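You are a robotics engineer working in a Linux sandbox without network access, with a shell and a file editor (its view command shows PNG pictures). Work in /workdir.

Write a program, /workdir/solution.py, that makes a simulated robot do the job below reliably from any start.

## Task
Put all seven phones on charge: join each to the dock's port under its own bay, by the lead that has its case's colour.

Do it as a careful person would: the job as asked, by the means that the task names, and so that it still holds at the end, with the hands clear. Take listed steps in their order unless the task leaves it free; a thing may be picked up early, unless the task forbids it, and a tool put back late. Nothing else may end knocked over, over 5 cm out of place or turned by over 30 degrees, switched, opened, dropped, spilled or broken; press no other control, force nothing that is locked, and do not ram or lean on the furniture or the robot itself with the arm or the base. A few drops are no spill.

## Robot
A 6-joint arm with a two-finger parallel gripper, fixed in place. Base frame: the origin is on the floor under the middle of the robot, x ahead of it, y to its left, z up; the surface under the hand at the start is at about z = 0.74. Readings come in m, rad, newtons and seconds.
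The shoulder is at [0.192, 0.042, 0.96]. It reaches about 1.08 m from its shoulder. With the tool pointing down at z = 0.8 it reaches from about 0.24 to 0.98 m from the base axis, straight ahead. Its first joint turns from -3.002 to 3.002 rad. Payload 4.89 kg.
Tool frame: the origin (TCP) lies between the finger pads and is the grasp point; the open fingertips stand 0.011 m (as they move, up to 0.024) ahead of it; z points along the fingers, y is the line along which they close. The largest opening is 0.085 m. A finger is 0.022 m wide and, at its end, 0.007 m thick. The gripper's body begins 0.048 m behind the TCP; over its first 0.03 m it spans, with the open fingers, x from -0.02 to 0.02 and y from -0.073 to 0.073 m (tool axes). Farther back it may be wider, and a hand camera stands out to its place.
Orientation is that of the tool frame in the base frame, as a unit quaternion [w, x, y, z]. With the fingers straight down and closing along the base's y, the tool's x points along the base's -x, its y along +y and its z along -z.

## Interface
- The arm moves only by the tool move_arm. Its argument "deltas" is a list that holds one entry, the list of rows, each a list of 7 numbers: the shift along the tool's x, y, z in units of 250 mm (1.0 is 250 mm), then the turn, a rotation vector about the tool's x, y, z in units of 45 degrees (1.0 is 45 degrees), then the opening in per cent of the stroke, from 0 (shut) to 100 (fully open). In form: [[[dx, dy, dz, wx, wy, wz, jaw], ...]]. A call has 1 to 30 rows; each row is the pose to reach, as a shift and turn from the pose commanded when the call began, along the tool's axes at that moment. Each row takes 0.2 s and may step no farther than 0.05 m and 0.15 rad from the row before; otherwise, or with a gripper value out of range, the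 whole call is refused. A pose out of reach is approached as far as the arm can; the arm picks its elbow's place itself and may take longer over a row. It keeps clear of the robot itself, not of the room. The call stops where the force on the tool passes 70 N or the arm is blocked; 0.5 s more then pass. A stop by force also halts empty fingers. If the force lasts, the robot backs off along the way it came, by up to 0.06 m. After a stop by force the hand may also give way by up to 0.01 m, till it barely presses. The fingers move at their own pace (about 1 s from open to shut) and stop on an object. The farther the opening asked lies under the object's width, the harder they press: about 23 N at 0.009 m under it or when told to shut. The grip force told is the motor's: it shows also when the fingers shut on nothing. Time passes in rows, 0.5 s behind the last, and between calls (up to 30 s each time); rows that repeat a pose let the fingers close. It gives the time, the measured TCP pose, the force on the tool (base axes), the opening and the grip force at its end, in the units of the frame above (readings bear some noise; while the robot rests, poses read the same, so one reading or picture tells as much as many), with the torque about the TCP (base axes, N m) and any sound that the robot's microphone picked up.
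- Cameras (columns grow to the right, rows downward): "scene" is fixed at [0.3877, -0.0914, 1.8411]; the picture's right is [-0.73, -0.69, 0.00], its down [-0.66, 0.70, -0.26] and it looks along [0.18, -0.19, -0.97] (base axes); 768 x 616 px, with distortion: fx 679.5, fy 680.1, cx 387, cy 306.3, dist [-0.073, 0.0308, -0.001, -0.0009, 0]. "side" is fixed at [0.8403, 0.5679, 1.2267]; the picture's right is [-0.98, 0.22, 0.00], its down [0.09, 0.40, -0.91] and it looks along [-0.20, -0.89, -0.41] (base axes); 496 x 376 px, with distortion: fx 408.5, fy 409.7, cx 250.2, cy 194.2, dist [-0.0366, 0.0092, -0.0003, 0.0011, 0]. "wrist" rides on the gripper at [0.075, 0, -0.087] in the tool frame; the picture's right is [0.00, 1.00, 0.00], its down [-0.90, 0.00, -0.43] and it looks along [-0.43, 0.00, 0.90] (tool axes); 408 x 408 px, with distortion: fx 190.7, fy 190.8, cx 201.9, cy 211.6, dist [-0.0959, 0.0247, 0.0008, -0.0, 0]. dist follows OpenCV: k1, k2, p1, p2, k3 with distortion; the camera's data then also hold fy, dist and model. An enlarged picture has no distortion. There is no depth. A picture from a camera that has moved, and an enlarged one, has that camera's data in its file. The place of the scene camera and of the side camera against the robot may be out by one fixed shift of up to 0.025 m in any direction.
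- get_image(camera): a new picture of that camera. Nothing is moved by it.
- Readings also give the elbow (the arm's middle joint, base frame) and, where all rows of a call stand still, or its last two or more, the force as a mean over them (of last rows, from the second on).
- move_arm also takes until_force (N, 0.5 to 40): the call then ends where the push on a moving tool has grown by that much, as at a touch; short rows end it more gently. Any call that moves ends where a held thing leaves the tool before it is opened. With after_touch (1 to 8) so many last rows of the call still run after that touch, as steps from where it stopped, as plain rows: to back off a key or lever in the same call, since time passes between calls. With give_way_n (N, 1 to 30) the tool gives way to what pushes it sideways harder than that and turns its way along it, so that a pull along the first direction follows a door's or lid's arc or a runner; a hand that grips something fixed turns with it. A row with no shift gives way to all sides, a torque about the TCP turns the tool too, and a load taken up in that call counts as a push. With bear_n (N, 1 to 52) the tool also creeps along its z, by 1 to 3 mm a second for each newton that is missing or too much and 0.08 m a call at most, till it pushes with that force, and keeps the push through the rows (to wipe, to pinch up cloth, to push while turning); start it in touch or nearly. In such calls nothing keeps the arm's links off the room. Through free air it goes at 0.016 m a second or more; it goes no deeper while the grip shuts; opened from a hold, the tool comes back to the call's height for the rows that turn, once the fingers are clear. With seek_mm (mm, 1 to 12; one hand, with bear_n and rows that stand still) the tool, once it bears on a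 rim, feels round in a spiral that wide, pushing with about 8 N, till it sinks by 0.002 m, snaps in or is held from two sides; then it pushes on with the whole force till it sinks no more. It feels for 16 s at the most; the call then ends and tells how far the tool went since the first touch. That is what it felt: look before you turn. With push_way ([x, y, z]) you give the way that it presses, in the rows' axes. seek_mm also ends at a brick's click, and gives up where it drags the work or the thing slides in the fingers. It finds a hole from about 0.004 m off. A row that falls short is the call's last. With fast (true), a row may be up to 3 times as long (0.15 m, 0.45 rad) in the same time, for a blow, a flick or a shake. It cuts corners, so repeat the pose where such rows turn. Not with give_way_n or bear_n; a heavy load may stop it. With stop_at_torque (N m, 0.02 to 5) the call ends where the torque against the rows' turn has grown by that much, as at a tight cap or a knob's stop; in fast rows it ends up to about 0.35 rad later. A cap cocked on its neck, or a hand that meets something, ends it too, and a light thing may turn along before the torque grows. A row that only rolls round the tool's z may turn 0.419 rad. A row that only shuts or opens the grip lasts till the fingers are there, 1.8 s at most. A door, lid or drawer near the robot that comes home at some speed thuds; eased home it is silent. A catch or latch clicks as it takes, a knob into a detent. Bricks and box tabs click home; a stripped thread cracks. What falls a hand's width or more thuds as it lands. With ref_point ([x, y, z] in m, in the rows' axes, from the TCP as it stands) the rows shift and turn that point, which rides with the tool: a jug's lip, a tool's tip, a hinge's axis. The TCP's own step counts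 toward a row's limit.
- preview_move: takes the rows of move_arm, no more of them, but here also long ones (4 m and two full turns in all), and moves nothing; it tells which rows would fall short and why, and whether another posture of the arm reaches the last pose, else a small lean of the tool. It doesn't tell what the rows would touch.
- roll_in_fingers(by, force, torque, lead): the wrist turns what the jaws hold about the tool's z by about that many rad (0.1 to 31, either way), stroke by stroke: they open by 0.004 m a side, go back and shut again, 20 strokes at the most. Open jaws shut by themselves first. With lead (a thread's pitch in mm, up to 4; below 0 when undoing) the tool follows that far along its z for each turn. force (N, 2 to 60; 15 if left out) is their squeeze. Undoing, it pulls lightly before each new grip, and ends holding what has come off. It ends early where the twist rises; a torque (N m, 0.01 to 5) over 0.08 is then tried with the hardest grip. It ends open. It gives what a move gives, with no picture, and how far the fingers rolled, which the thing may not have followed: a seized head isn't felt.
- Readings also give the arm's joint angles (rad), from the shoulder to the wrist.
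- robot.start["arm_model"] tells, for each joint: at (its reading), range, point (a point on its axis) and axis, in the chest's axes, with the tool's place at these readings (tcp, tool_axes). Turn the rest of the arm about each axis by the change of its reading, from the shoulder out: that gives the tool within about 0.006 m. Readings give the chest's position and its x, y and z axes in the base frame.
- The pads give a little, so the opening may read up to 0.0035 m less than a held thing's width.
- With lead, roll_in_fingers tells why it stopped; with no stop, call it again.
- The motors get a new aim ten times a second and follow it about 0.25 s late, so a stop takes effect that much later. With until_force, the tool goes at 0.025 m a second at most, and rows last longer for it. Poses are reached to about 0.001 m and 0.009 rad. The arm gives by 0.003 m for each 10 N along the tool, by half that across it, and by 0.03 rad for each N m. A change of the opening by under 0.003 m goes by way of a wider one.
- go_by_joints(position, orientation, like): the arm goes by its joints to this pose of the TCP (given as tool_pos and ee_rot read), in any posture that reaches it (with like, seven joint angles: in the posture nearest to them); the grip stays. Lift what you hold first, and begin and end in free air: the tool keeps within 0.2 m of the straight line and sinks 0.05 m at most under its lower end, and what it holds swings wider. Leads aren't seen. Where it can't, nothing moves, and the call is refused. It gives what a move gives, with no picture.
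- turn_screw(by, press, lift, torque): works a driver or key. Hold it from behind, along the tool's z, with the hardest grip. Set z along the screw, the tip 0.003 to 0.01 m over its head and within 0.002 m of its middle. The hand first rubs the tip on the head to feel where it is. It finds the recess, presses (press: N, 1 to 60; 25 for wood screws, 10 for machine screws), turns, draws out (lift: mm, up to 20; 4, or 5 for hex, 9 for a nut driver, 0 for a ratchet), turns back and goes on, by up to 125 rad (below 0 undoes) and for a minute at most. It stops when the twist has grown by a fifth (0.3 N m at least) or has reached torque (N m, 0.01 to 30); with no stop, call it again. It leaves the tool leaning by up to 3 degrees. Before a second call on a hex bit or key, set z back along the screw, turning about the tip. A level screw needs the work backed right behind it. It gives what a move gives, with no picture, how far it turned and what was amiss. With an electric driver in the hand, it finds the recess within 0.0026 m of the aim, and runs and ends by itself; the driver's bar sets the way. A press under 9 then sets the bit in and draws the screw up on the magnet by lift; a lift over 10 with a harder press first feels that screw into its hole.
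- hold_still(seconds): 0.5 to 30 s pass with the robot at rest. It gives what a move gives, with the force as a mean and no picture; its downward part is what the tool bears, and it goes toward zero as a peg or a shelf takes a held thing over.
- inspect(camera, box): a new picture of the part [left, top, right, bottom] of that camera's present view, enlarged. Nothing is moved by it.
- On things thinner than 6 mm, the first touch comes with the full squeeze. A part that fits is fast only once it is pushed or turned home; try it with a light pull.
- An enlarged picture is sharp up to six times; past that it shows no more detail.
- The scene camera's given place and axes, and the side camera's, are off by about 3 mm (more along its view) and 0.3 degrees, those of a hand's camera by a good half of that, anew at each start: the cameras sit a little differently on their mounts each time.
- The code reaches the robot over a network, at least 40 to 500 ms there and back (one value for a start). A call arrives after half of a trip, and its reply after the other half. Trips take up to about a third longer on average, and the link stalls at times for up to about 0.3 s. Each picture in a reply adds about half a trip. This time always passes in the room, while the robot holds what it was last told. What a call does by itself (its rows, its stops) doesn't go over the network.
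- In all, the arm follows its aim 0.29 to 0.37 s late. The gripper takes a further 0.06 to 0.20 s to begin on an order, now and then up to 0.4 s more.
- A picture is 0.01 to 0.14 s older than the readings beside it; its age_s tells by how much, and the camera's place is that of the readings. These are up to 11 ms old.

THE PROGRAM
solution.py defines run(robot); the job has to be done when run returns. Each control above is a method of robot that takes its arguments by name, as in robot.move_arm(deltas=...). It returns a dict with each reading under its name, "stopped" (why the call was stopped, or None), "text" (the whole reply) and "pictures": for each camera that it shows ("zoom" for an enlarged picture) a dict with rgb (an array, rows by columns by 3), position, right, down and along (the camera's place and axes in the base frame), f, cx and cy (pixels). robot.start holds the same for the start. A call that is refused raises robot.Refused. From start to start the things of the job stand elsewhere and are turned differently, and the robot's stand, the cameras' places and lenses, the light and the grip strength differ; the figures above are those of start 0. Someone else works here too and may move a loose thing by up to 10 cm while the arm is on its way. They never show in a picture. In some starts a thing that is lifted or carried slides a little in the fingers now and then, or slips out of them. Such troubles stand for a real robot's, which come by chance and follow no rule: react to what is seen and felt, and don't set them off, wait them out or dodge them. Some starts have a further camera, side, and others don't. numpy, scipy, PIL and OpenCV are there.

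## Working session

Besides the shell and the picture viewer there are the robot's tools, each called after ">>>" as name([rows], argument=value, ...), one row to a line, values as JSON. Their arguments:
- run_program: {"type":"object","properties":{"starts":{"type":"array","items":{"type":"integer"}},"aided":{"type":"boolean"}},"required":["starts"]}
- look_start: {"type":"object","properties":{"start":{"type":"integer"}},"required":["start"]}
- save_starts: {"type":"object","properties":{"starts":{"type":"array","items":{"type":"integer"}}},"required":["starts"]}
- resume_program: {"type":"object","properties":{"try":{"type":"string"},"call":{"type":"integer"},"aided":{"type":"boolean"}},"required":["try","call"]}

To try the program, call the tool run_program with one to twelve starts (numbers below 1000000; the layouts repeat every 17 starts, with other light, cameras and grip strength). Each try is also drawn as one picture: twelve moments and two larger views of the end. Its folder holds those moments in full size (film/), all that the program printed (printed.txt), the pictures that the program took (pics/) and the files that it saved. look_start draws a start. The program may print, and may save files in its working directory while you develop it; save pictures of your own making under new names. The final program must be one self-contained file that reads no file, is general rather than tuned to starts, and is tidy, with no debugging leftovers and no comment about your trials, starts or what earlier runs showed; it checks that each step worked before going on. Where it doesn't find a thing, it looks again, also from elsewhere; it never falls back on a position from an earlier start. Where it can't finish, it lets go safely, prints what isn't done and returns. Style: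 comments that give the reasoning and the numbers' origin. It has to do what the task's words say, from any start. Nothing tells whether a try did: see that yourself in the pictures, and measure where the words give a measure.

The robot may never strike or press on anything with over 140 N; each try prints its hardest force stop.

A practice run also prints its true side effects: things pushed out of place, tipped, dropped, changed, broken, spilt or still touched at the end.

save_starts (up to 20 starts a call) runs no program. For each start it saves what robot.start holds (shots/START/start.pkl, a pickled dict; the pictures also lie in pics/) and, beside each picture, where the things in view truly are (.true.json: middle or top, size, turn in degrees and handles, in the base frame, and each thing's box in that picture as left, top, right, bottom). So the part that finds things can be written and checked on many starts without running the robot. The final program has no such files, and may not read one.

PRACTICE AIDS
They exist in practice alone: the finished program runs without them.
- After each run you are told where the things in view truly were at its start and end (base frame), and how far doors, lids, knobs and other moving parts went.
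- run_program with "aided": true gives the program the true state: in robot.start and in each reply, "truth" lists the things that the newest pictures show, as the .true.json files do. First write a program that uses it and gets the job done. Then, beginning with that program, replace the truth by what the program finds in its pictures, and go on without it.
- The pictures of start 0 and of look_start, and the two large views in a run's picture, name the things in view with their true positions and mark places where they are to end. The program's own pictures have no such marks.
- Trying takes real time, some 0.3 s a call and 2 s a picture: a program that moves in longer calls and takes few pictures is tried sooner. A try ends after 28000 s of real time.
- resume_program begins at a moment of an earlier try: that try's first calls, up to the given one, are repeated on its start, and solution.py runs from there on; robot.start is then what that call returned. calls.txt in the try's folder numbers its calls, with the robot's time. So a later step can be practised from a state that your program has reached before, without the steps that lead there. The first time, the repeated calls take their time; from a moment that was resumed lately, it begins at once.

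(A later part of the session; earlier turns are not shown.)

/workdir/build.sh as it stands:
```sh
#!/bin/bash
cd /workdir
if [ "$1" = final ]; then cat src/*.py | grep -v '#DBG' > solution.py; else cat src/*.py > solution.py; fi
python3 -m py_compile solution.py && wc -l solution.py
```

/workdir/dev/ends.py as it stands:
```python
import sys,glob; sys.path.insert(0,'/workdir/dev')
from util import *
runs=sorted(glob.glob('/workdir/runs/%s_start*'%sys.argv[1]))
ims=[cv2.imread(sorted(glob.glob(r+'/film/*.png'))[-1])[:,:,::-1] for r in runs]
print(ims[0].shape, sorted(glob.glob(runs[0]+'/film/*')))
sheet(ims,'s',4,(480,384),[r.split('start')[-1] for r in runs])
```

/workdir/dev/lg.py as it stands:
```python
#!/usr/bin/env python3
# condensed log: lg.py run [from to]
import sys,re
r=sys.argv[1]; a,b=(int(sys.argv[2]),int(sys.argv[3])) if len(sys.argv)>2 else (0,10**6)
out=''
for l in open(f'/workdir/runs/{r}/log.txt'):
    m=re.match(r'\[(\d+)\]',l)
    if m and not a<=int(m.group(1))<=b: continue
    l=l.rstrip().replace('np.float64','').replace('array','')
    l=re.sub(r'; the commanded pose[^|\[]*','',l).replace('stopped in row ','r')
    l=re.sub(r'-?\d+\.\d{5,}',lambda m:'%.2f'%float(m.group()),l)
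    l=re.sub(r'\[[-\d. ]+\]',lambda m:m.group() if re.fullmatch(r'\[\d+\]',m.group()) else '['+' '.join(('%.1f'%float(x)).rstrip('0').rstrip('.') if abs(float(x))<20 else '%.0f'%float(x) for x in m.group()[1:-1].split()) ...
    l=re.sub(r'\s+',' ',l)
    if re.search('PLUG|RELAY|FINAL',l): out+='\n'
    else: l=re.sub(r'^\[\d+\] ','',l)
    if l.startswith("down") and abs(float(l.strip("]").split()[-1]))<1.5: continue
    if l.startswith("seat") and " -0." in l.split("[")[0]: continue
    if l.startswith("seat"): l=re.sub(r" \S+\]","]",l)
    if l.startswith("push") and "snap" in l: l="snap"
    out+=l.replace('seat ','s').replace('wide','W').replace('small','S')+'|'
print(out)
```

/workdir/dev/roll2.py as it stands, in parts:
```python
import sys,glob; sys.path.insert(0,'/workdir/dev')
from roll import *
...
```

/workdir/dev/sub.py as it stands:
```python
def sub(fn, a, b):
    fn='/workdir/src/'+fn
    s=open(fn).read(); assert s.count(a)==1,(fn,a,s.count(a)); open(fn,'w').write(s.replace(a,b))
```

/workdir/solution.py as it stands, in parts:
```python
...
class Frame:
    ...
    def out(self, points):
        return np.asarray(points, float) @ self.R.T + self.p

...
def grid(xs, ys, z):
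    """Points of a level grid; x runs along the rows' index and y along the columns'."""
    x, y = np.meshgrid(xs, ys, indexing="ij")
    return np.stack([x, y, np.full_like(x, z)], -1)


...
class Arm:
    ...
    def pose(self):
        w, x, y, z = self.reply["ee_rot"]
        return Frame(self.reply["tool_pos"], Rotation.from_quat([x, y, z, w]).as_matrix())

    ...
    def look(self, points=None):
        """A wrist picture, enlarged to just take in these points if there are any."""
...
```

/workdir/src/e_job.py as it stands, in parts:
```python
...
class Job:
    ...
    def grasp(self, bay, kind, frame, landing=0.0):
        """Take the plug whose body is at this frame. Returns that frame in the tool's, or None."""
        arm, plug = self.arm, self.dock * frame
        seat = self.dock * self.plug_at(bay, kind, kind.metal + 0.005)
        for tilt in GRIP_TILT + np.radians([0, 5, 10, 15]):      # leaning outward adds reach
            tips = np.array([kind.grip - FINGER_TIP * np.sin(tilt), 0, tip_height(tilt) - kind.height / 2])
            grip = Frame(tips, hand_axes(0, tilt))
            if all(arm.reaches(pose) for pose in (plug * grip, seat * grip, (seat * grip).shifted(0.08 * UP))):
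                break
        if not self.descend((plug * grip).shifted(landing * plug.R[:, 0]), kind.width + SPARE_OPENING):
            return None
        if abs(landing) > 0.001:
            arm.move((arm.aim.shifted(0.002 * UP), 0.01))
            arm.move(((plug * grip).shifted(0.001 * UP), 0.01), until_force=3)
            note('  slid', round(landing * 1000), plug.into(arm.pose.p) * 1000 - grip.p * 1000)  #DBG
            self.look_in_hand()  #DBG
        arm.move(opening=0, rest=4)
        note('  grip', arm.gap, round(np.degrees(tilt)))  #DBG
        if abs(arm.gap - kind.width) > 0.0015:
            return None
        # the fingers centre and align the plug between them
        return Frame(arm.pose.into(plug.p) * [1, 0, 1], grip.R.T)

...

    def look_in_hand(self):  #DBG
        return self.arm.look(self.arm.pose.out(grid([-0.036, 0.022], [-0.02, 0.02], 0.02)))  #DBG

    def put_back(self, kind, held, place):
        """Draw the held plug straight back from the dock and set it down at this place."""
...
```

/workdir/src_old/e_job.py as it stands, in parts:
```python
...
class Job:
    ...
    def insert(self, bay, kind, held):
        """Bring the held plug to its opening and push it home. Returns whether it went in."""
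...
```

```bash
cd /workdir; for s in 258 264 267 256 265 269 270 271; do echo -n "$s: "; for k in "SLIP" "SLID" "ROLLED" "UNPLUG" "PRESS" "RELAY" "left the tool"; do echo -n "$k $(grep -c "$k" runs/033_start$s/log.txt)  "; done; echo; done; python3 dev/lg.py 033_start269 | grep -v FINAL | grep -n "SLI\|UNPLUG\|RELAY\|BRUSH" | sed 's/|room [^|]*//g; s/plug [^|]*|//; s/> None | pop | [^|]*|//; s/cable [^|]*|//' | cut -c1-210; python3 dev/ends.py 033
```

```text
258: SLIP 2  SLID 5  ROLLED 1  UNPLUG 1  PRESS 1  RELAY 11  left the tool 0  
264: SLIP 6  SLID 3  ROLLED 2  UNPLUG 1  PRESS 0  RELAY 11  left the tool 0  
267: SLIP 2  SLID 1  ROLLED 0  UNPLUG 2  PRESS 0  RELAY 11  left the tool 0  
256: SLIP 4  SLID 2  ROLLED 1  UNPLUG 3  PRESS 0  RELAY 12  left the tool 0  
265: SLIP 4  SLID 3  ROLLED 0  UNPLUG 2  PRESS 0  RELAY 13  left the tool 0  
269: SLIP 11  SLID 5  ROLLED 2  UNPLUG 3  PRESS 0  RELAY 16  left the tool 1  
270: SLIP 4  SLID 2  ROLLED 1  UNPLUG 0  PRESS 0  RELAY 12  left the tool 0  
271: SLIP 2  SLID 3  ROLLED 0  UNPLUG 1  PRESS 1  RELAY 13  left the tool 0  
2:[26] RELAY 1 for 0 from [-316 245] to -320 under [] 381 False|down [0.1 0.2 2]|pinch 0.0024|laid [-89 -35 -5] [-94 43 0] 385 [-39 43] v0|
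3:[41] RELAY 0 for 0 from [-248 98] to 224 under [] 381 False|pinch 0.0027|laid [-99 -10 20] [-91 37 7] 381 [-35 39] v17|
4:[53] RELAY 0 for 0 from [-255 222] to 370 under [] 381 False|pinch 0.0024|laid [-96 -56 5] [-96 27 5] 381 [-58 28] v5|
5:[67] RELAY 2 for 0 from [-200 200] to -450 under [] 385 False|pinch 0.0023|laid [-51 -21 1] [-55 37 -2] 385 [-25 40] v0|
6:[82] RELAY 0 for 0 from [-255 351] to 224 under [] 381 False|pinch 0.0029|laid [-99 -41 0] [-95 27 -1] 377 [-41 28] v5|
8:[121] PLUG 0 W [-40 215]|grip 0.0161 5|> SLIP -1.6|s0 W 0.73 [-9]|
9:[135] UNPLUG 0 W|down [0.1 -0.4 2]|grip 0.0 5|s0 W 0.73 [-8.8]|
11:[153] PLUG 0 S [-60 269]|grip 0.0125 5|> SLID [0.3 0 0.8] 12|push [1.6 0.9 -0.2] [-2.7 -0.6 -0.9] 0.0125|roll 0|> r3: it sank and bears again, or is held from two sides| snap | [-5.8 5.6 0.2] []|seek [8.2 0.
12:[166] RELAY 1 for 1 from [-254 -323] to 136 under [] 385 True|pinch 0.0029|laid [-97 -48 -5] [-91 31 -5] 385 [-49 36] v0|
13:[180] PLUG 1 W [-97 88]|grip 0.0162 5|> SLID [0.9 0 -0.1] -8|push [1.8 0 1.8] [-0.5 -0.5 2] 0.0162|roll 0|> r3: it sank and bears again, or is held from two sides| | [-6.1 5.9 0.1] []|seek [5.2 0.2 3.4] [-8.
15:[206] PLUG 1 S [-57 185]|grip 0.0125 5|> SLIP carry 0.38|s1 W 0.92 [1]|
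16:[218] PLUG 1 S [-57 189]|grip 0.0122 5|> SLIP 2.3|s1 W 0.92 [1.2]|s1 S 0.76 [-0.8]|
17:[232] UNPLUG 1 S|grip 0.0125 5|s1 W 0.92 [1]|
18:[241] PLUG 1 S [-51 190]|grip 0.0126 5|> SLIP 1.4|s1 W 0.92 [1.2]|s1 S 0.37 [-0.4]|
19:[255] UNPLUG 1 W|down [0.5 0.7 1.6]|grip 0.016 5|s1 S 0.34 [-2.2]|
20:[272] RELAY 1 for 1 from [-187 228] to 136 under [] 385 False|pinch 0.0028|laid [-89 -36 0] [-92 50 3] 385 [-36 54] v0|
21:[284] PLUG 1 W [-89 100]|grip 0.0158 5|> SLIP carry 0.64|
24:[320] RELAY 4 for 2 from [-207 -39] to -320 under [] 385 False|pinch 0.0022|laid [-105 -10 0] [-157 75 24] 381 [-42 79] v0|
25:[334] RELAY 2 for 2 from [-218 -451] to 48 under [] 385 True|pinch 0.0027|laid [-90 -33 6] [-93 37 -0] 385 [-37 38] v0|
28:[394] PLUG 2 S [-61 103]|fetch 0.0127|plug 0.91 [(0.72)] [-39 103] -1|grip 0.0122 5|> SLID [-4 0 0.9] 1|> SLIP carry 0.61|s2 W 0.92 [1]|s2 S 0.21 [-11]|
30:[435] RELAY 3 for 3 from [-228 -102] to -40 under [] 381 True|pinch 0.0026|laid [-95 -34 4] [-94 34 -0] 377 [-36 34] v0|
32:[458] PLUG 3 S [-61 12]|grip 0.0123 5|> SLID [3.6 0 -3.9] 5|> SLIP carry 0.75|s3 W 0.91 [1.2]|s3 S 0.31 [-9.2]|
34:[490] RELAY 6 for 4 from [-210 -164] to -460 under [] 385 False|pinch 0.0025|laid [-59 -11 5] [-84 53 9] 385 [-32 57] v0|
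35:[504] RELAY 5 for 4 from [-322 -148] to -590 under [] 377 False|down [-1.3 -0.3 2.4]|pinch 0.0016|laid [-63 -31 0] [-66 46 6] 381 [-31 47] v0|
36:[518] RELAY 4 for 4 from [-275 -354] to -128 under [] 381 True|pinch 0.0032|laid [-93 -39 6] [-92 23 -10] 385 [-42 38] v0|
37:[532] PLUG 4 W [-93 -167]|grip 0.0162 5|> SLIP carry 0.32|
40:[566] RELAY 5 for 5 from [-226 -591] to -216 under [] 381 True|pinch 0.0027|laid [-92 -29 8] [-91 27 -3] 385 [-35 31] v0|
43:[603] RELAY 6 for 6 from [-231 -478] to -304 under [] 385 True|pinch 0.0028|laid [-92 -33 0] [-93 35 -5] 385 [-35 40] v0|
44:[617] PLUG 6 W [-92 -337]|grip 0.0158 5|> SLIP carry 0.47|
45:[629] PLUG 6 W [-76 -316]|grip 0.0162 5|> SLID [3 0 -0.4] -7|> SLIP carry 0.64|
46:[641] PLUG 6 W [-55 -302]|grip 0.0161 5|> SLIP carry 0.3|s6 W 0.02 [-11]|
47:[661] RELAY 6 for 6 from [-223 -330] to -304 under [] 385 True|pinch 0.0027|laid [-90 -24 8] [-99 42 0] 385 [-30 42] v0|
(400, 640, 3) ['/workdir/runs/033_start256/film/00_0s.png', '/workdir/runs/033_start256/film/01_37s.png', '/workdir/runs/033_start256/film/02_98s.png', '/workdir/runs/033_start256/film/03_144s.png', '/workdir/runs/033_start256/film/04_201s.png', '/workdir/runs/033_start256/film/05_323s.png', '/workdir/runs/033_start256/film/06_448s.png', '/workdir/runs/033_start256/film/07_687s.png', '/workdir/runs/033_start256/film/08_809s.png', '/workdir/runs/033_start256/film/09_950s.png', '/workdir/runs/033_start256/film/10_1171s.png', '/workdir/runs/033_start256/film/11_1335s.png']
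```

View /workdir/v/s.png

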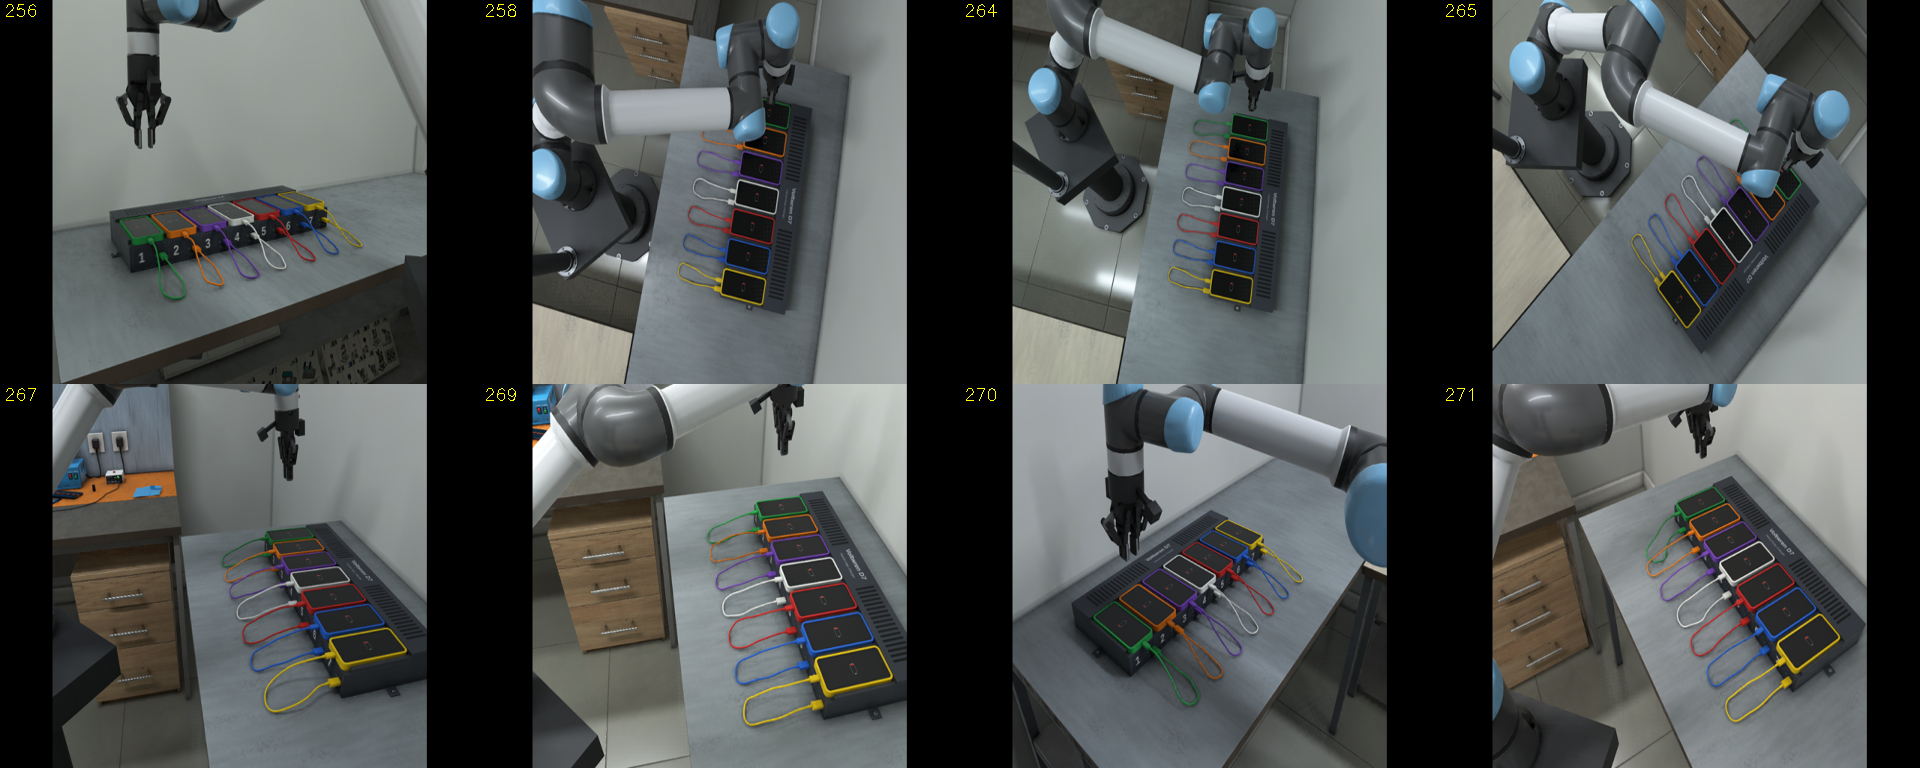

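```bash
cd /workdir && echo 'def stress(job): pass  #DBG' > src/z_stress.py && cp -r src src_034 && ./build.sh final && grep -n "DBG\|STATE\|note(\|keep(\|stress\|\.name\|look_in_hand\|open(" solution.py; awk 'length>112' solution.py; python3 -m pyflakes solution.py 2>&1 | head; python3 - <<'EOF'
import ast,re
s=open('/workdir/solution.py').read(); t=ast.parse(s)
names=[n.name for n in ast.walk(t) if isinstance(n,(ast.FunctionDef,ast.ClassDef))]+[x.id for n in t.body if isinstance(n,ast.Assign) for tg in n.targets for x in ast.walk(tg) if isinstance(x,ast.Name)]
print([n for n in names if len(re.findall(r'\b'+n+r'\b',s))<2])
print(re.findall(r'\n\n\n\n+',s), [m for m in re.findall(r'\n\n\n    ',s)])
EOF
grep -n -i "trial\|start [0-9]\|earlier run\|tries\|layout" solution.py; sed -n '/def put_back/,$p' solution.py
```

```text
1509 solution.py
python3.13: No module named pyflakes
['__mul__']
[] ['\n\n\n    ']
    def put_back(self, kind, held, place):
        """Draw the held plug straight back from the dock and set it down at this place."""
        arm = self.arm
        lying = self.dock * Frame.level([place[0], place[1], kind.height / 2], 0) * held.inverse()
        back = np.clip((arm.aim.p - lying.p) @ self.dock.R[:, 0], 0, 0.025)
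        arm.move((arm.aim.shifted(-back * self.dock.R[:, 0]), 0.01))
        arm.move((lying.shifted(0.012 * UP), FEEL), (lying, 0.008), until_force=5)

    def release(self, bay, kind):
        """Let go of a plug and look at its opening. Returns where it would lie if it isn't in there."""
        self.let_go(kind.width + SPARE_OPENING)
        x, y, _ = self.dock.into(self.arm.pose.p)
        self.check(bay)
        return Plug(bay, kind, [min(x, -0.04), y], 0.0, 0.0)

    def grasp_seated(self, bay, kind, lower=0.0):
        seat = self.plug_at(bay, kind, kind.metal - self.seated[bay][kind])
        return self.grasp(bay, kind, seat.shifted(-lower * UP))

    def take_out(self, bay, kind):
        """Draw out the plug that is seen at this opening. Returns where it lies then."""
        self.snapped.discard((bay, kind))
        held = self.grasp_seated(bay, kind, lower=0.009)        # one that hangs by its tip droops 7 mm
        nothing_there = self.arm.gap < 0.005
        if held:
            self.put_back(kind, held, self.roomy_place(bay, kind))
        guess = self.release(bay, kind)
        if nothing_there:       # what shows from above lies on the table below
            self.seated[bay].pop(kind, None)
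        return guess

    def plug_in(self, guess):
        """Seat the plug that lies about here. Returns whether it is home."""
        bay, kind = guess.bay, guess.kind
        for _ in range(3):
            if kind in self.seated[bay]:        # it has slipped from the fingers part way in
                guess = self.take_out(bay, kind)
            plug = kind not in self.seated[bay] and self.get_at_plug(guess)
            if not plug:
                break
            held = self.grasp(bay, kind, plug.frame, plug.landing)
            went_in = held and self.bring(bay, kind, held) and self.push(bay, kind, held)
            if held and not went_in and self.arm.gap > 0.002:
                self.put_back(kind, held, plug.frame.p)
            guess = self.release(bay, kind)
            if (bay, kind) in self.snapped:
                if SNUG < self.seated[bay][kind] < np.inf:
                    held = self.grasp_seated(bay, kind)
                    if held:
                        self.thrust(bay, kind, held)
                    self.release(bay, kind)
                break
        return self.home(bay, [kind])

    def unplug(self, bay):
        """Undo a half-done bay; the small plug goes first, as it stands in the hand's way to the wide one."""
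        if SMALL in self.seated[bay]:
            self.take_out(bay, SMALL)
        if list(self.seated[bay]) == [WIDE]:
            self.take_out(bay, WIDE)

    # ---- all of it

    def in_time(self):
        return self.arm.reply["clock"] - self.arm.robot.start["clock"] < PATIENCE

    def charge(self, bay):
        """Connect one phone, starting over from a freshly laid lead if a step goes wrong."""
        # a seated lead in the next bay hangs over the lane's right side
        squeezed = 0.018 if any(self.seated[bay + 1:bay + 2]) else 0
        # a wavy lead falls the same way each time, so each new attempt is from another place
        for attempt, dodge in enumerate((0, 0, -0.015, 0.015, -0.03)):
            if self.tied(bay) or not self.in_time():
                return
            self.dodge[bay] = squeezed + dodge
            self.unplug(bay)
            if self.seated[bay]:
                continue
            if attempt:
                self.survey()
            lead = self.lay_out(bay, afresh=attempt > 0)
            if lead is None:
                return
            wide, small = lead.end(WIDE), lead.end(SMALL)
            # the cable hands about a third of the wide plug's way on to the small one
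            small.frame.p += [-0.35 * wide.frame.p[0], 0.018, 0]
            if self.plug_in(wide):
                self.plug_in(small)

    def run(self):
        """Returns what isn't done."""
        if not self.learn_dock():
            return ["the dock wasn't found, so no phone is connected"]
        for _ in range(3):
            self.survey()
            for bay in range(BAYS):
                self.charge(bay)
            # later work may have pulled an earlier plug
            for bay in reversed(range(BAYS)):
                self.check(bay)
            if all(map(self.tied, range(BAYS))) or not self.in_time():
                break
        return [f"phone {bay + 1} from the left isn't connected" for bay in range(BAYS) if not self.home(bay)]

    def withdraw(self):
        arm = self.arm
        if arm.opening == 0:
            self.lower()
            self.let_go(arm.gap + SPARE_OPENING)
        clear = arm.aim.shifted(max(0.0, TABLE_GUESS + 0.25 - arm.aim.p[2]) * UP)
        arm.move((arm.nearest(clear) or clear, CARRY))


def run(robot):
    job = Job(robot)
    try:
        undone = job.run()
    except robot.Refused as refusal:
        undone = [f"the robot refused a move ({refusal}), and the job is unfinished"]
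    job.withdraw()
    print("Not done: " + "; ".join(undone) if undone else "All seven phones are connected.")
```

```bash
cd /workdir && python3 - <<'EOF'
import sys; sys.path.insert(0,'/workdir/dev')
from sub import sub
sub('e_job.py','''    def look_in_hand(self):  #DBG
        return self.arm.look(self.arm.pose.out(grid([-0.036, 0.022], [-0.02, 0.02], 0.02)))  #DBG

''','')
sub('e_job.py','''            self.look_in_hand()  #DBG
''','')
EOF
./build.sh final && rm -rf src_034 && cp -r src src_034 && cp solution.py final_034.py && python3 -c "
import re;s=open('/workdir/solution.py').read();print(re.findall(r'\n\n\n    ',s), s.count('DBG'))"; sed -n '/^def roll_of/,/^class Job/p' solution.py; sed -n '/def thrust/,/def put_back/p' solution.py
```

```text
1508 solution.py
[] 0
def roll_of(view, frame, kind):
    """By how much a held plug is rolled about its axis, from the frame that it should have.

    The ends of its upper face stay sharp in a mean across the face only if the roll is the true one.
    """
    half = kind.width / 2 - 0.0025      # short of the rounded edges
    reach = kind.length / 2 + 0.004     # past the body's ends, but short of the opening's level frame
    face = grid(span(-reach, reach, 0.0002), span(-half, half, 0.0002), kind.height / 2)
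    shade, rolls = np.log(view.rgb + 10), np.radians(span(-46, 46, 2))
    means = [view.sample(frame.out(face @ turn([roll, 0, 0]).T), shade)[0].mean(1) for roll in rolls]
    return rolls[(np.diff(means, axis=1) ** 2).sum((1, 2)).argmax()]


# ---------------------------------------------------------------- the job

FAST, CARRY, FEEL = 0.22, 0.10, 0.025   # m/s; until_force allows no more than the last
TRAVEL = 0.135          # TCP above the table: fingertips 4 cm over the phones and seated leads
GRIP_TILT = np.radians(5)               # keeps the gripper's body off the dock's front
PINCH_OPENING = 0.013   # round a cable, and narrow enough to fit into the bend
SPARE_OPENING = 0.009   # round a plug
MAP_LOW, MAP_HIGH = (-0.42, -0.76), (0.14, 0.52)
SURVEY_X = -0.14        # from above here one picture takes in all from the table's edge to the dock
OTHER_X = (-0.03, -0.30)                # from these the glare and the floor fall elsewhere
HANG_X = -0.047         # a lead laid down from here has its plugs some 7 cm before the dock
LANE_RIGHT, LANE_LEFT = 0.065, 0.088    # from a lane's middle: what its plugs and the fingers need
PARKING = (-0.66, 0.39)                 # the table runs on past both ends of the dock
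SNUG = 0.0009           # a plug that stands out by more is pressed again: three times the scatter in seeing it
PULLED = 0.0035         # the catch takes within 2 mm, and a slanted view may be out by 1.5 mm
PATIENCE = 3600         # seconds after which nothing new is begun; the job takes about 1000


class Job:
    def thrust(self, bay, kind, held):
        """A plug snaps home at 10 N; the aim lies 5 mm beyond, as the arm gives 3 mm for each 10 N."""
        self.arm.move((self.hand_at(bay, kind, held, kind.metal + 0.005), 0.005), until_force=14)

    def push(self, bay, kind, held):
        """Push the held plug home. Returns whether it snapped in.

        If it meets the rim, it may be rolled in the fingers, for a twisted cable keeps a plug from
        lying flat. Then the hand leans to set it level; last of all it feels round for the opening.
        """
        arm = self.arm

        def stuck():
            return "snap" not in arm.heard and arm.gap > kind.width - 0.003

        self.thrust(bay, kind, held)
        if stuck():
            view = arm.look(arm.pose.out(grid([-0.036, 0.022], [-0.02, 0.02], 0.02)))
            roll = roll_of(view, arm.pose * held, kind)
            if abs(roll) > 0.17:        # a flat plug reads within 0.07
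                if kind is WIDE:        # down there, a greater lean would meet the neighbours' plugs
                    roll = np.clip(roll, -0.5, 0.5)
                # it stood on one edge, 3.5 mm higher for each radian
                rolled = held * Frame(0.0035 * abs(roll) * UP, turn([roll, 0, 0]))
                arm.move((self.hand_at(bay, kind, held, -0.008), 0.01))
                if arm.move((self.hand_at(bay, kind, rolled, -0.008), 0.01), until_force=5):
                    return False
                self.thrust(bay, kind, rolled)
        if stuck():
            arm.move(rest=3, bear_n=16, seek_mm=4, push_way=(arm.aim.R.T @ self.dock.R[:, 0]).tolist())
        if "snap" in arm.heard:
            self.snapped.add((bay, kind))
            self.seated[bay][kind] = 0.0
        return "snap" in arm.heard

    def put_back(self, kind, held, place):
```

>>> run_program(starts=[272,273,274,275,276,277,278,279,280,281,282,283])

```text
start 272: the program ran to its end; ended at 1017 s after 385 calls; force stops 0; side effects: none; picture: runs/034_start272/film.png
truly, at the start (base frame, m): green charging lead middle [0.671, -0.1, 0.742]; green wide plug middle [0.675, -0.203, 0.744], turned -166.0 degrees; green small plug middle [0.717, -0.192, 0.743], turned -166.0 degrees; orange charging lead middle [0.709, 0.063, 0.743]; orange wide plug middle [0.736, -0.037, 0.744], turned -152.0 degrees; orange small plug middle [0.776, -0.017, 0.743], turned -152.0 degrees; purple charging lead middle [0.73, -0.04, 0.742]; purple wide plug middle [0.79, -0.125, 0.744], turned -132.0 degrees; purple small plug middle [0.82, -0.092, 0.743], turned -132.0 degrees; white charging lead middle [0.467, -0.225, 0.743]; white wide plug middle [0.498, -0.324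, 0.744], turned -150.0 degrees; white small plug middle [0.536, -0.302, 0.743], turned -150.0 degrees; red charging lead middle [0.502, -0.169, 0.743]; red wide plug middle [0.587, -0.228, 0.744], turned -113.0 degrees; red small plug middle [0.604, -0.188, 0.743], turned -113.0 degrees; blue charging lead middle [0.331, -0.397, 0.744]
truly, at the end (base frame, m): green charging lead middle [0.77, -0.06, 0.764]; green wide plug middle [0.827, -0.142, 0.764], turned -135.0 degrees; green small plug middle [0.846, -0.12, 0.799], turned -135.0 degrees; orange charging lead middle [0.708, -0.122, 0.765]; orange wide plug middle [0.765, -0.205, 0.764], turned -135.0 degrees; orange small plug middle [0.785, -0.182, 0.799], turned -135.0 degrees; purple charging lead middle [0.647, -0.183, 0.765]; purple wide plug middle [0.703, -0.267, 0.764], turned -135.0 degrees; purple small plug middle [0.723, -0.245, 0.799], turned -135.0 degrees; white charging lead middle [0.584, -0.246, 0.764]; white wide plug middle [0.64, -0.329, 0.764], turned -135.0 degrees; white small plug middle [0.66, -0.307, 0.799], turned -135.0 degrees; red charging lead middle [0.521, -0.309, 0.764]; red wide plug middle [0.578, -0.392, 0.764], turned -135.0 degrees; red small plug middle [0.599, -0.368, 0.799], turned -135.0 degrees; blue charging lead middle [0.461, -0.369, 0.765]
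All seven phones are connected.

start 273: the program ran to its end; ended at 919 s after 356 calls; force stops 0; side effects: none; picture: runs/034_start273/film.png
truly, at the start (base frame, m): green charging lead middle [0.498, -0.152, 0.742]; green wide plug middle [0.557, -0.237, 0.744], turned -133.0 degrees; green small plug middle [0.586, -0.204, 0.743], turned -133.0 degrees; orange charging lead middle [0.595, -0.017, 0.743]; orange wide plug middle [0.685, -0.067, 0.744], turned -107.0 degrees; orange small plug middle [0.699, -0.024, 0.743], turned -107.0 degrees; purple charging lead middle [0.593, -0.059, 0.743]; purple wide plug middle [0.615, -0.16, 0.744], turned -154.0 degrees; purple small plug middle [0.655, -0.142, 0.743], turned -154.0 degrees; white charging lead middle [0.339, -0.298, 0.742]; white wide plug middle [0.41, -0.373, 0.744], turned -124.0 degrees; white small plug middle [0.434, -0.336, 0.743], turned -124.0 degrees; red charging lead middle [0.434, -0.259, 0.742]; red wide plug middle [0.505, -0.334, 0.744], turned -124.0 degrees; red small plug middle [0.529, -0.298, 0.743], turned -124.0 degrees; blue charging lead middle [0.207, -0.428, 0.742]
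truly, at the end (base frame, m): green charging lead middle [0.665, -0.095, 0.765]; green wide plug middle [0.721, -0.177, 0.764], turned -135.0 degrees; green small plug middle [0.741, -0.155, 0.799], turned -135.0 degrees; orange charging lead middle [0.603, -0.157, 0.765]; orange wide plug middle [0.659, -0.24, 0.764], turned -135.0 degrees; orange small plug middle [0.679, -0.217, 0.799], turned -135.0 degrees; purple charging lead middle [0.539, -0.22, 0.764]; purple wide plug middle [0.597, -0.302, 0.764], turned -135.0 degrees; purple small plug middle [0.617, -0.28, 0.799], turned -135.0 degrees; white charging lead middle [0.479, -0.281, 0.765]; white wide plug middle [0.534, -0.364, 0.764], turned -135.0 degrees; white small plug middle [0.554, -0.342, 0.799], turned -135.0 degrees; red charging lead middle [0.416, -0.343, 0.764]; red wide plug middle [0.472, -0.427, 0.764], turned -135.0 degrees; red small plug middle [0.492, -0.404, 0.799], turned -135.0 degrees; blue charging lead middle [0.354, -0.405, 0.765]
All seven phones are connected.

start 274: the program ran to its end; ended at 2033 s after 757 calls; force stops 0; side effects: none; picture: runs/034_start274/film.png
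truly, at the start (base frame, m): green charging lead middle [0.611, -0.112, 0.742]; green wide plug middle [0.632, -0.213, 0.744], turned -156.0 degrees; green small plug middle [0.672, -0.195, 0.743], turned -156.0 degrees; orange charging lead middle [0.77, -0.077, 0.742]; orange wide plug middle [0.865, -0.117, 0.744], turned -101.0 degrees; orange small plug middle [0.873, -0.074, 0.743], turned -101.0 degrees; purple charging lead middle [0.679, -0.166, 0.742]; purple wide plug middle [0.71, -0.261, 0.744], turned -105.0 degrees; purple small plug middle [0.721, -0.218, 0.743], turned -105.0 degrees; white charging lead middle [0.473, -0.289, 0.742]; white wide plug middle [0.564, -0.338, 0.744], turned -106.0 degrees; white small plug middle [0.576, -0.295, 0.743], turned -106.0 degrees; red charging lead middle [0.604, -0.248, 0.742]; red wide plug middle [0.63, -0.348, 0.744], turned -153.0 degrees; red small plug middle [0.669, -0.328, 0.743], turned -153.0 degrees; blue charging lead middle [0.374, -0.623, 0.742]
truly, at the end (base frame, m): green charging lead middle [0.806, -0.095, 0.764]; green wide plug middle [0.862, -0.178, 0.764], turned -135.0 degrees; green small plug middle [0.883, -0.155, 0.799], turned -135.0 degrees; orange charging lead middle [0.717, -0.119, 0.76]; orange wide plug middle [0.597, -0.181, 0.744], turned 132.0 degrees; orange small plug middle [0.799, -0.206, 0.803], turned -135.0 degrees; purple charging lead middle [0.592, -0.143, 0.746]; purple wide plug middle [0.611, -0.191, 0.744], turned -53.0 degrees; purple small plug middle [0.684, -0.18, 0.743], turned -76.0 degrees; white charging lead middle [0.619, -0.282, 0.764]; white wide plug middle [0.675, -0.365, 0.764], turned -135.0 degrees; white small plug middle [0.695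, -0.342, 0.799], turned -135.0 degrees; red charging lead middle [0.556, -0.344, 0.764]; red wide plug middle [0.613, -0.427, 0.764], turned -135.0 degrees; red small plug middle [0.633, -0.405, 0.799], turned -135.0 degrees; blue charging lead middle [0.495, -0.405, 0.764]
Not done: phone 2 from the left isn't connected; phone 3 from the left isn't connected

start 275: the program ran to its end; ended at 3624 s after 1350 calls; force stops 0; side effects: none; picture: runs/034_start275/film.png
truly, at the start (base frame, m): green charging lead middle [0.487, -0.12, 0.742]; green wide plug middle [0.535, -0.215, 0.744], turned -144.0 degrees; green small plug middle [0.558, -0.187, 0.743], turned -147.0 degrees; orange charging lead middle [0.693, -0.014, 0.742]; orange wide plug middle [0.748, -0.102, 0.744], turned -136.0 degrees; orange small plug middle [0.779, -0.071, 0.743], turned -136.0 degrees; purple charging lead middle [0.577, -0.128, 0.742]; purple wide plug middle [0.628, -0.219, 0.744], turned -139.0 degrees; purple small plug middle [0.661, -0.189, 0.743], turned -139.0 degrees; white charging lead middle [0.366, -0.266, 0.742]; white wide plug middle [0.408, -0.361, 0.744], turned -144.0 degrees; white small plug middle [0.443, -0.335, 0.743], turned -144.0 degrees; red charging lead middle [0.458, -0.196, 0.742]; red wide plug middle [0.496, -0.291, 0.744], turned -148.0 degrees; red small plug middle [0.515, -0.279, 0.743], turned -154.0 degrees; blue charging lead middle [0.197, -0.514, 0.742]
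truly, at the end (base frame, m): green charging lead middle [0.665, -0.095, 0.764]; green wide plug middle [0.721, -0.178, 0.764], turned -135.0 degrees; green small plug middle [0.741, -0.155, 0.799], turned -135.0 degrees; orange charging lead middle [0.603, -0.156, 0.765]; orange wide plug middle [0.659, -0.24, 0.764], turned -135.0 degrees; orange small plug middle [0.679, -0.217, 0.799], turned -135.0 degrees; purple charging lead middle [0.541, -0.219, 0.764]; purple wide plug middle [0.596, -0.302, 0.764], turned -135.0 degrees; purple small plug middle [0.617, -0.28, 0.799], turned -135.0 degrees; white charging lead middle [0.479, -0.281, 0.764]; white wide plug middle [0.534, -0.364, 0.764], turned -135.0 degrees; white small plug middle [0.554, -0.342, 0.799], turned -135.0 degrees; red charging lead middle [0.349, -0.252, 0.758]; red wide plug middle [0.361, -0.314, 0.747], turned -10.0 degrees; red small plug middle [0.457, -0.299, 0.746], turned 101.0 degrees; blue charging lead middle [0.359, -0.402, 0.762]
Not done: phone 5 from the left isn't connected

start 276: the program ran to its end; ended at 1072 s after 392 calls; force stops 0; side effects: none; picture: runs/034_start276/film.png
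truly, at the start (base frame, m): green charging lead middle [0.619, -0.22, 0.742]; green wide plug middle [0.674, -0.309, 0.744], turned -139.0 degrees; green small plug middle [0.704, -0.276, 0.743], turned -135.0 degrees; orange charging lead middle [0.731, -0.108, 0.742]; orange wide plug middle [0.821, -0.159, 0.744], turned -107.0 degrees; orange small plug middle [0.834, -0.117, 0.743], turned -107.0 degrees; purple charging lead middle [0.647, -0.204, 0.744]; purple wide plug middle [0.755, -0.242, 0.744], turned -103.0 degrees; purple small plug middle [0.739, -0.178, 0.743], turned -95.0 degrees; white charging lead middle [0.46, -0.338, 0.742]; white wide plug middle [0.533, -0.411, 0.744], turned -123.0 degrees; white small plug middle [0.556, -0.374, 0.743], turned -123.0 degrees; red charging lead middle [0.512, -0.231, 0.742]; red wide plug middle [0.59, -0.298, 0.744], turned -118.0 degrees; red small plug middle [0.611, -0.259, 0.743], turned -118.0 degrees; blue charging lead middle [0.337, -0.558, 0.742]
truly, at the end (base frame, m): green charging lead middle [0.771, -0.13, 0.764]; green wide plug middle [0.827, -0.213, 0.764], turned -135.0 degrees; green small plug middle [0.847, -0.191, 0.799], turned -135.0 degrees; orange charging lead middle [0.709, -0.192, 0.765]; orange wide plug middle [0.765, -0.275, 0.764], turned -135.0 degrees; orange small plug middle [0.785, -0.253, 0.799], turned -135.0 degrees; purple charging lead middle [0.649, -0.252, 0.765]; purple wide plug middle [0.703, -0.337, 0.764], turned -135.0 degrees; purple small plug middle [0.723, -0.315, 0.799], turned -135.0 degrees; white charging lead middle [0.584, -0.317, 0.764]; white wide plug middle [0.64, -0.4, 0.764], turned -135.0 degrees; white small plug middle [0.661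, -0.377, 0.799], turned -135.0 degrees; red charging lead middle [0.522, -0.379, 0.764]; red wide plug middle [0.578, -0.462, 0.764], turned -135.0 degrees; red small plug middle [0.598, -0.44, 0.799], turned -135.0 degrees; blue charging lead middle [0.458, -0.444, 0.774]
All seven phones are connected.

start 277: the program ran to its end; ended at 964 s after 351 calls; force stops 0; side effects: none; picture: runs/034_start277/film.png
truly, at the start (base frame, m): green charging lead middle [0.554, -0.104, 0.743]; green wide plug middle [0.564, -0.209, 0.744], turned -167.0 degrees; green small plug middle [0.592, -0.194, 0.744], turned -171.0 degrees; orange charging lead middle [0.811, -0.038, 0.742]; orange wide plug middle [0.88, -0.114, 0.744], turned -126.0 degrees; orange small plug middle [0.906, -0.078, 0.743], turned -126.0 degrees; purple charging lead middle [0.621, -0.139, 0.744]; purple wide plug middle [0.655, -0.236, 0.744], turned -151.0 degrees; purple small plug middle [0.693, -0.214, 0.743], turned -149.0 degrees; white charging lead middle [0.468, -0.295, 0.742]; white wide plug middle [0.497, -0.394, 0.744], turned -151.0 degrees; white small plug middle [0.536, -0.372, 0.743], turned -151.0 degrees; red charging lead middle [0.518, -0.214, 0.742]; red wide plug middle [0.578, -0.286, 0.744], turned -143.0 degrees; red small plug middle [0.613, -0.259, 0.743], turned -143.0 degrees; blue charging lead middle [0.317, -0.476, 0.742]
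truly, at the end (base frame, m): green charging lead middle [0.737, -0.094, 0.764]; green wide plug middle [0.792, -0.178, 0.764], turned -135.0 degrees; green small plug middle [0.812, -0.156, 0.799], turned -135.0 degrees; orange charging lead middle [0.673, -0.157, 0.765]; orange wide plug middle [0.729, -0.24, 0.764], turned -135.0 degrees; orange small plug middle [0.75, -0.218, 0.799], turned -135.0 degrees; purple charging lead middle [0.609, -0.22, 0.764]; purple wide plug middle [0.667, -0.302, 0.764], turned -135.0 degrees; purple small plug middle [0.687, -0.28, 0.799], turned -135.0 degrees; white charging lead middle [0.55, -0.281, 0.762]; white wide plug middle [0.605, -0.364, 0.763], turned -135.0 degrees; white small plug middle [0.625, -0.342, 0.799], turned -135.0 degrees; red charging lead middle [0.471, -0.368, 0.765]; red wide plug middle [0.543, -0.427, 0.764], turned -135.0 degrees; red small plug middle [0.563, -0.404, 0.799], turned -135.0 degrees; blue charging lead middle [0.425, -0.405, 0.764]
All seven phones are connected.

start 278: the program ran to its end; ended at 980 s after 377 calls; force stops 0; side effects: none; picture: runs/034_start278/film.png
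truly, at the start (base frame, m): green charging lead middle [0.652, -0.14, 0.742]; green wide plug middle [0.68, -0.243, 0.744], turned -153.0 degrees; green small plug middle [0.716, -0.216, 0.743], turned -154.0 degrees; orange charging lead middle [0.731, -0.001, 0.742]; orange wide plug middle [0.809, -0.069, 0.744], turned -119.0 degrees; orange small plug middle [0.83, -0.03, 0.743], turned -119.0 degrees; purple charging lead middle [0.667, -0.06, 0.742]; purple wide plug middle [0.715, -0.147, 0.744], turned -138.0 degrees; purple small plug middle [0.746, -0.129, 0.743], turned -138.0 degrees; white charging lead middle [0.501, -0.212, 0.743]; white wide plug middle [0.543, -0.307, 0.745], turned -145.0 degrees; white small plug middle [0.578, -0.28, 0.743], turned -143.0 degrees; red charging lead middle [0.541, -0.301, 0.743]; red wide plug middle [0.615, -0.375, 0.744], turned -124.0 degrees; red small plug middle [0.637, -0.337, 0.743], turned -125.0 degrees; blue charging lead middle [0.299, -0.459, 0.742]
truly, at the end (base frame, m): green charging lead middle [0.807, -0.095, 0.764]; green wide plug middle [0.863, -0.178, 0.764], turned -135.0 degrees; green small plug middle [0.883, -0.155, 0.799], turned -135.0 degrees; orange charging lead middle [0.745, -0.156, 0.764]; orange wide plug middle [0.8, -0.24, 0.764], turned -135.0 degrees; orange small plug middle [0.82, -0.218, 0.799], turned -135.0 degrees; purple charging lead middle [0.683, -0.218, 0.765]; purple wide plug middle [0.738, -0.302, 0.764], turned -135.0 degrees; purple small plug middle [0.758, -0.28, 0.799], turned -135.0 degrees; white charging lead middle [0.619, -0.282, 0.764]; white wide plug middle [0.676, -0.364, 0.764], turned -135.0 degrees; white small plug middle [0.696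, -0.342, 0.799], turned -135.0 degrees; red charging lead middle [0.558, -0.343, 0.764]; red wide plug middle [0.614, -0.427, 0.764], turned -135.0 degrees; red small plug middle [0.634, -0.404, 0.799], turned -135.0 degrees; blue charging lead middle [0.496, -0.405, 0.765]
All seven phones are connected.

start 279: the program ran to its end; ended at 897 s after 346 calls; force stops 0; side effects: none; picture: runs/034_start279/film.png
truly, at the start (base frame, m): green charging lead middle [0.689, -0.186, 0.742]; green wide plug middle [0.749, -0.27, 0.744], turned -132.0 degrees; green small plug middle [0.779, -0.238, 0.743], turned -132.0 degrees; orange charging lead middle [0.821, -0.058, 0.743]; orange wide plug middle [0.911, -0.111, 0.744], turned -107.0 degrees; orange small plug middle [0.923, -0.067, 0.743], turned -110.0 degrees; purple charging lead middle [0.774, -0.048, 0.744]; purple wide plug middle [0.785, -0.15, 0.744], turned -161.0 degrees; purple small plug middle [0.826, -0.138, 0.744], turned -161.0 degrees; white charging lead middle [0.574, -0.337, 0.742]; white wide plug middle [0.622, -0.429, 0.744], turned -139.0 degrees; white small plug middle [0.655, -0.4, 0.743], turned -139.0 degrees; red charging lead middle [0.571, -0.233, 0.742]; red wide plug middle [0.623, -0.322, 0.744], turned -137.0 degrees; red small plug middle [0.656, -0.292, 0.743], turned -137.0 degrees; blue charging lead middle [0.424, -0.489, 0.742]
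truly, at the end (base frame, m): green charging lead middle [0.842, -0.13, 0.765]; green wide plug middle [0.898, -0.213, 0.764], turned -135.0 degrees; green small plug middle [0.918, -0.191, 0.799], turned -135.0 degrees; orange charging lead middle [0.779, -0.193, 0.765]; orange wide plug middle [0.836, -0.275, 0.764], turned -135.0 degrees; orange small plug middle [0.856, -0.253, 0.799], turned -135.0 degrees; purple charging lead middle [0.717, -0.254, 0.764]; purple wide plug middle [0.773, -0.338, 0.764], turned -135.0 degrees; purple small plug middle [0.793, -0.315, 0.799], turned -135.0 degrees; white charging lead middle [0.655, -0.317, 0.765]; white wide plug middle [0.711, -0.4, 0.764], turned -135.0 degrees; white small plug middle [0.731, -0.377, 0.799], turned -135.0 degrees; red charging lead middle [0.592, -0.379, 0.764]; red wide plug middle [0.649, -0.462, 0.764], turned -135.0 degrees; red small plug middle [0.669, -0.44, 0.799], turned -135.0 degrees; blue charging lead middle [0.531, -0.441, 0.765]
All seven phones are connected.

start 280: the program ran to its end; ended at 993 s after 358 calls; force stops 0; side effects: none; picture: runs/034_start280/film.png
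truly, at the start (base frame, m): green charging lead middle [0.685, -0.202, 0.742]; green wide plug middle [0.757, -0.275, 0.744], turned -123.0 degrees; green small plug middle [0.781, -0.239, 0.743], turned -123.0 degrees; orange charging lead middle [0.927, -0.097, 0.742]; orange wide plug middle [1.015, -0.152, 0.744], turned -110.0 degrees; orange small plug middle [1.03, -0.111, 0.743], turned -110.0 degrees; purple charging lead middle [0.749, -0.093, 0.742]; purple wide plug middle [0.802, -0.182, 0.744], turned -137.0 degrees; purple small plug middle [0.834, -0.152, 0.743], turned -137.0 degrees; white charging lead middle [0.517, -0.29, 0.742]; white wide plug middle [0.588, -0.364, 0.744], turned -124.0 degrees; white small plug middle [0.613, -0.328, 0.743], turned -124.0 degrees; red charging lead middle [0.617, -0.293, 0.742]; red wide plug middle [0.68, -0.377, 0.744], turned -125.0 degrees; red small plug middle [0.706, -0.341, 0.743], turned -125.0 degrees; blue charging lead middle [0.392, -0.499, 0.742]
truly, at the end (base frame, m): green charging lead middle [0.842, -0.13, 0.765]; green wide plug middle [0.898, -0.213, 0.764], turned -135.0 degrees; green small plug middle [0.918, -0.19, 0.799], turned -135.0 degrees; orange charging lead middle [0.78, -0.192, 0.765]; orange wide plug middle [0.835, -0.275, 0.764], turned -135.0 degrees; orange small plug middle [0.855, -0.253, 0.799], turned -135.0 degrees; purple charging lead middle [0.718, -0.253, 0.765]; purple wide plug middle [0.773, -0.337, 0.764], turned -135.0 degrees; purple small plug middle [0.793, -0.315, 0.799], turned -135.0 degrees; white charging lead middle [0.656, -0.316, 0.764]; white wide plug middle [0.711, -0.4, 0.764], turned -135.0 degrees; white small plug middle [0.731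, -0.377, 0.799], turned -135.0 degrees; red charging lead middle [0.601, -0.373, 0.765]; red wide plug middle [0.649, -0.462, 0.764], turned -135.0 degrees; red small plug middle [0.669, -0.44, 0.799], turned -135.0 degrees; blue charging lead middle [0.532, -0.44, 0.765]
All seven phones are connected.

start 281: the program ran to its end; ended at 1059 s after 371 calls; force stops 0; side effects: none; picture: runs/034_start281/film.png
truly, at the start (base frame, m): green charging lead middle [0.336, -0.389, 0.742]; green wide plug middle [0.41, -0.46, 0.744], turned -121.0 degrees; green small plug middle [0.433, -0.422, 0.743], turned -121.0 degrees; orange charging lead middle [0.696, -0.267, 0.742]; orange wide plug middle [0.717, -0.369, 0.744], turned -156.0 degrees; orange small plug middle [0.757, -0.351, 0.743], turned -156.0 degrees; purple charging lead middle [0.475, -0.369, 0.742]; purple wide plug middle [0.54, -0.449, 0.744], turned -128.0 degrees; purple small plug middle [0.567, -0.414, 0.743], turned -128.0 degrees; white charging lead middle [0.285, -0.491, 0.743]; white wide plug middle [0.305, -0.593, 0.744], turned -156.0 degrees; white small plug middle [0.344, -0.574, 0.743], turned -157.0 degrees; red charging lead middle [0.282, -0.46, 0.744]; red wide plug middle [0.362, -0.526, 0.744], turned -116.0 degrees; red small plug middle [0.382, -0.487, 0.743], turned -121.0 degrees; blue charging lead middle [0.09, -0.781, 0.742]
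truly, at the end (base frame, m): green charging lead middle [0.559, -0.342, 0.764]; green wide plug middle [0.615, -0.425, 0.764], turned -135.0 degrees; green small plug middle [0.635, -0.403, 0.799], turned -135.0 degrees; orange charging lead middle [0.498, -0.403, 0.764]; orange wide plug middle [0.553, -0.487, 0.764], turned -135.0 degrees; orange small plug middle [0.573, -0.465, 0.799], turned -135.0 degrees; purple charging lead middle [0.435, -0.466, 0.764]; purple wide plug middle [0.49, -0.55, 0.764], turned -135.0 degrees; purple small plug middle [0.51, -0.527, 0.799], turned -135.0 degrees; white charging lead middle [0.373, -0.528, 0.764]; white wide plug middle [0.429, -0.612, 0.764], turned -135.0 degrees; white small plug middle [0.449, -0.589, 0.799], turned -135.0 degrees; red charging lead middle [0.31, -0.592, 0.765]; red wide plug middle [0.366, -0.674, 0.764], turned -135.0 degrees; red small plug middle [0.386, -0.652, 0.799], turned -135.0 degrees; blue charging lead middle [0.249, -0.652, 0.764]
All seven phones are connected.

start 282: the program ran to its end; ended at 1074 s after 377 calls; force stops 0; side effects: none; picture: runs/034_start282/film.png
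truly, at the start (base frame, m): green charging lead middle [0.618, -0.124, 0.742]; green wide plug middle [0.657, -0.22, 0.744], turned -146.0 degrees; green small plug middle [0.693, -0.195, 0.743], turned -146.0 degrees; orange charging lead middle [0.7, 0.002, 0.742]; orange wide plug middle [0.78, -0.063, 0.744], turned -117.0 degrees; orange small plug middle [0.8, -0.023, 0.743], turned -117.0 degrees; purple charging lead middle [0.741, -0.106, 0.742]; purple wide plug middle [0.833, -0.154, 0.744], turned -105.0 degrees; purple small plug middle [0.844, -0.111, 0.743], turned -105.0 degrees; white charging lead middle [0.475, -0.251, 0.743]; white wide plug middle [0.557, -0.314, 0.744], turned -115.0 degrees; white small plug middle [0.575, -0.274, 0.744], turned -116.0 degrees; red charging lead middle [0.55, -0.256, 0.742]; red wide plug middle [0.623, -0.329, 0.744], turned -122.0 degrees; red small plug middle [0.647, -0.292, 0.743], turned -122.0 degrees; blue charging lead middle [0.368, -0.408, 0.743]
truly, at the end (base frame, m): green charging lead middle [0.807, -0.095, 0.764]; green wide plug middle [0.863, -0.178, 0.764], turned -135.0 degrees; green small plug middle [0.883, -0.155, 0.799], turned -135.0 degrees; orange charging lead middle [0.745, -0.156, 0.765]; orange wide plug middle [0.8, -0.24, 0.764], turned -135.0 degrees; orange small plug middle [0.82, -0.217, 0.799], turned -135.0 degrees; purple charging lead middle [0.682, -0.218, 0.765]; purple wide plug middle [0.738, -0.302, 0.764], turned -135.0 degrees; purple small plug middle [0.758, -0.28, 0.799], turned -135.0 degrees; white charging lead middle [0.62, -0.282, 0.765]; white wide plug middle [0.676, -0.364, 0.764], turned -135.0 degrees; white small plug middle [0.696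, -0.342, 0.799], turned -135.0 degrees; red charging lead middle [0.557, -0.344, 0.764]; red wide plug middle [0.614, -0.427, 0.764], turned -135.0 degrees; red small plug middle [0.634, -0.404, 0.799], turned -135.0 degrees; blue charging lead middle [0.496, -0.405, 0.764]
All seven phones are connected.

start 283: the program ran to its end; ended at 954 s after 347 calls; force stops 0; side effects: none; picture: runs/034_start283/film.png
truly, at the start (base frame, m): green charging lead middle [0.591, -0.196, 0.742]; green wide plug middle [0.647, -0.279, 0.744], turned -127.0 degrees; green small plug middle [0.684, -0.248, 0.743], turned -133.0 degrees; orange charging lead middle [0.674, -0.077, 0.742]; orange wide plug middle [0.768, -0.12, 0.744], turned -105.0 degrees; orange small plug middle [0.777, -0.077, 0.743], turned -103.0 degrees; purple charging lead middle [0.595, -0.088, 0.743]; purple wide plug middle [0.672, -0.158, 0.744], turned -123.0 degrees; purple small plug middle [0.685, -0.13, 0.744], turned -128.0 degrees; white charging lead middle [0.439, -0.318, 0.743]; white wide plug middle [0.506, -0.395, 0.744], turned -127.0 degrees; white small plug middle [0.534, -0.361, 0.743], turned -127.0 degrees; red charging lead middle [0.52, -0.175, 0.743]; red wide plug middle [0.55, -0.275, 0.744], turned -154.0 degrees; red small plug middle [0.586, -0.253, 0.744], turned -150.0 degrees; blue charging lead middle [0.251, -0.401, 0.742]
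truly, at the end (base frame, m): green charging lead middle [0.736, -0.095, 0.765]; green wide plug middle [0.792, -0.178, 0.764], turned -135.0 degrees; green small plug middle [0.812, -0.155, 0.799], turned -135.0 degrees; orange charging lead middle [0.674, -0.156, 0.765]; orange wide plug middle [0.729, -0.24, 0.764], turned -135.0 degrees; orange small plug middle [0.749, -0.218, 0.799], turned -135.0 degrees; purple charging lead middle [0.611, -0.219, 0.765]; purple wide plug middle [0.667, -0.302, 0.764], turned -135.0 degrees; purple small plug middle [0.687, -0.28, 0.799], turned -135.0 degrees; white charging lead middle [0.549, -0.282, 0.764]; white wide plug middle [0.605, -0.364, 0.764], turned -135.0 degrees; white small plug middle [0.625, -0.342, 0.799], turned -135.0 degrees; red charging lead middle [0.486, -0.344, 0.764]; red wide plug middle [0.543, -0.427, 0.764], turned -135.0 degrees; red small plug middle [0.563, -0.404, 0.799], turned -135.0 degrees; blue charging lead middle [0.425, -0.405, 0.765]
All seven phones are connected.
```

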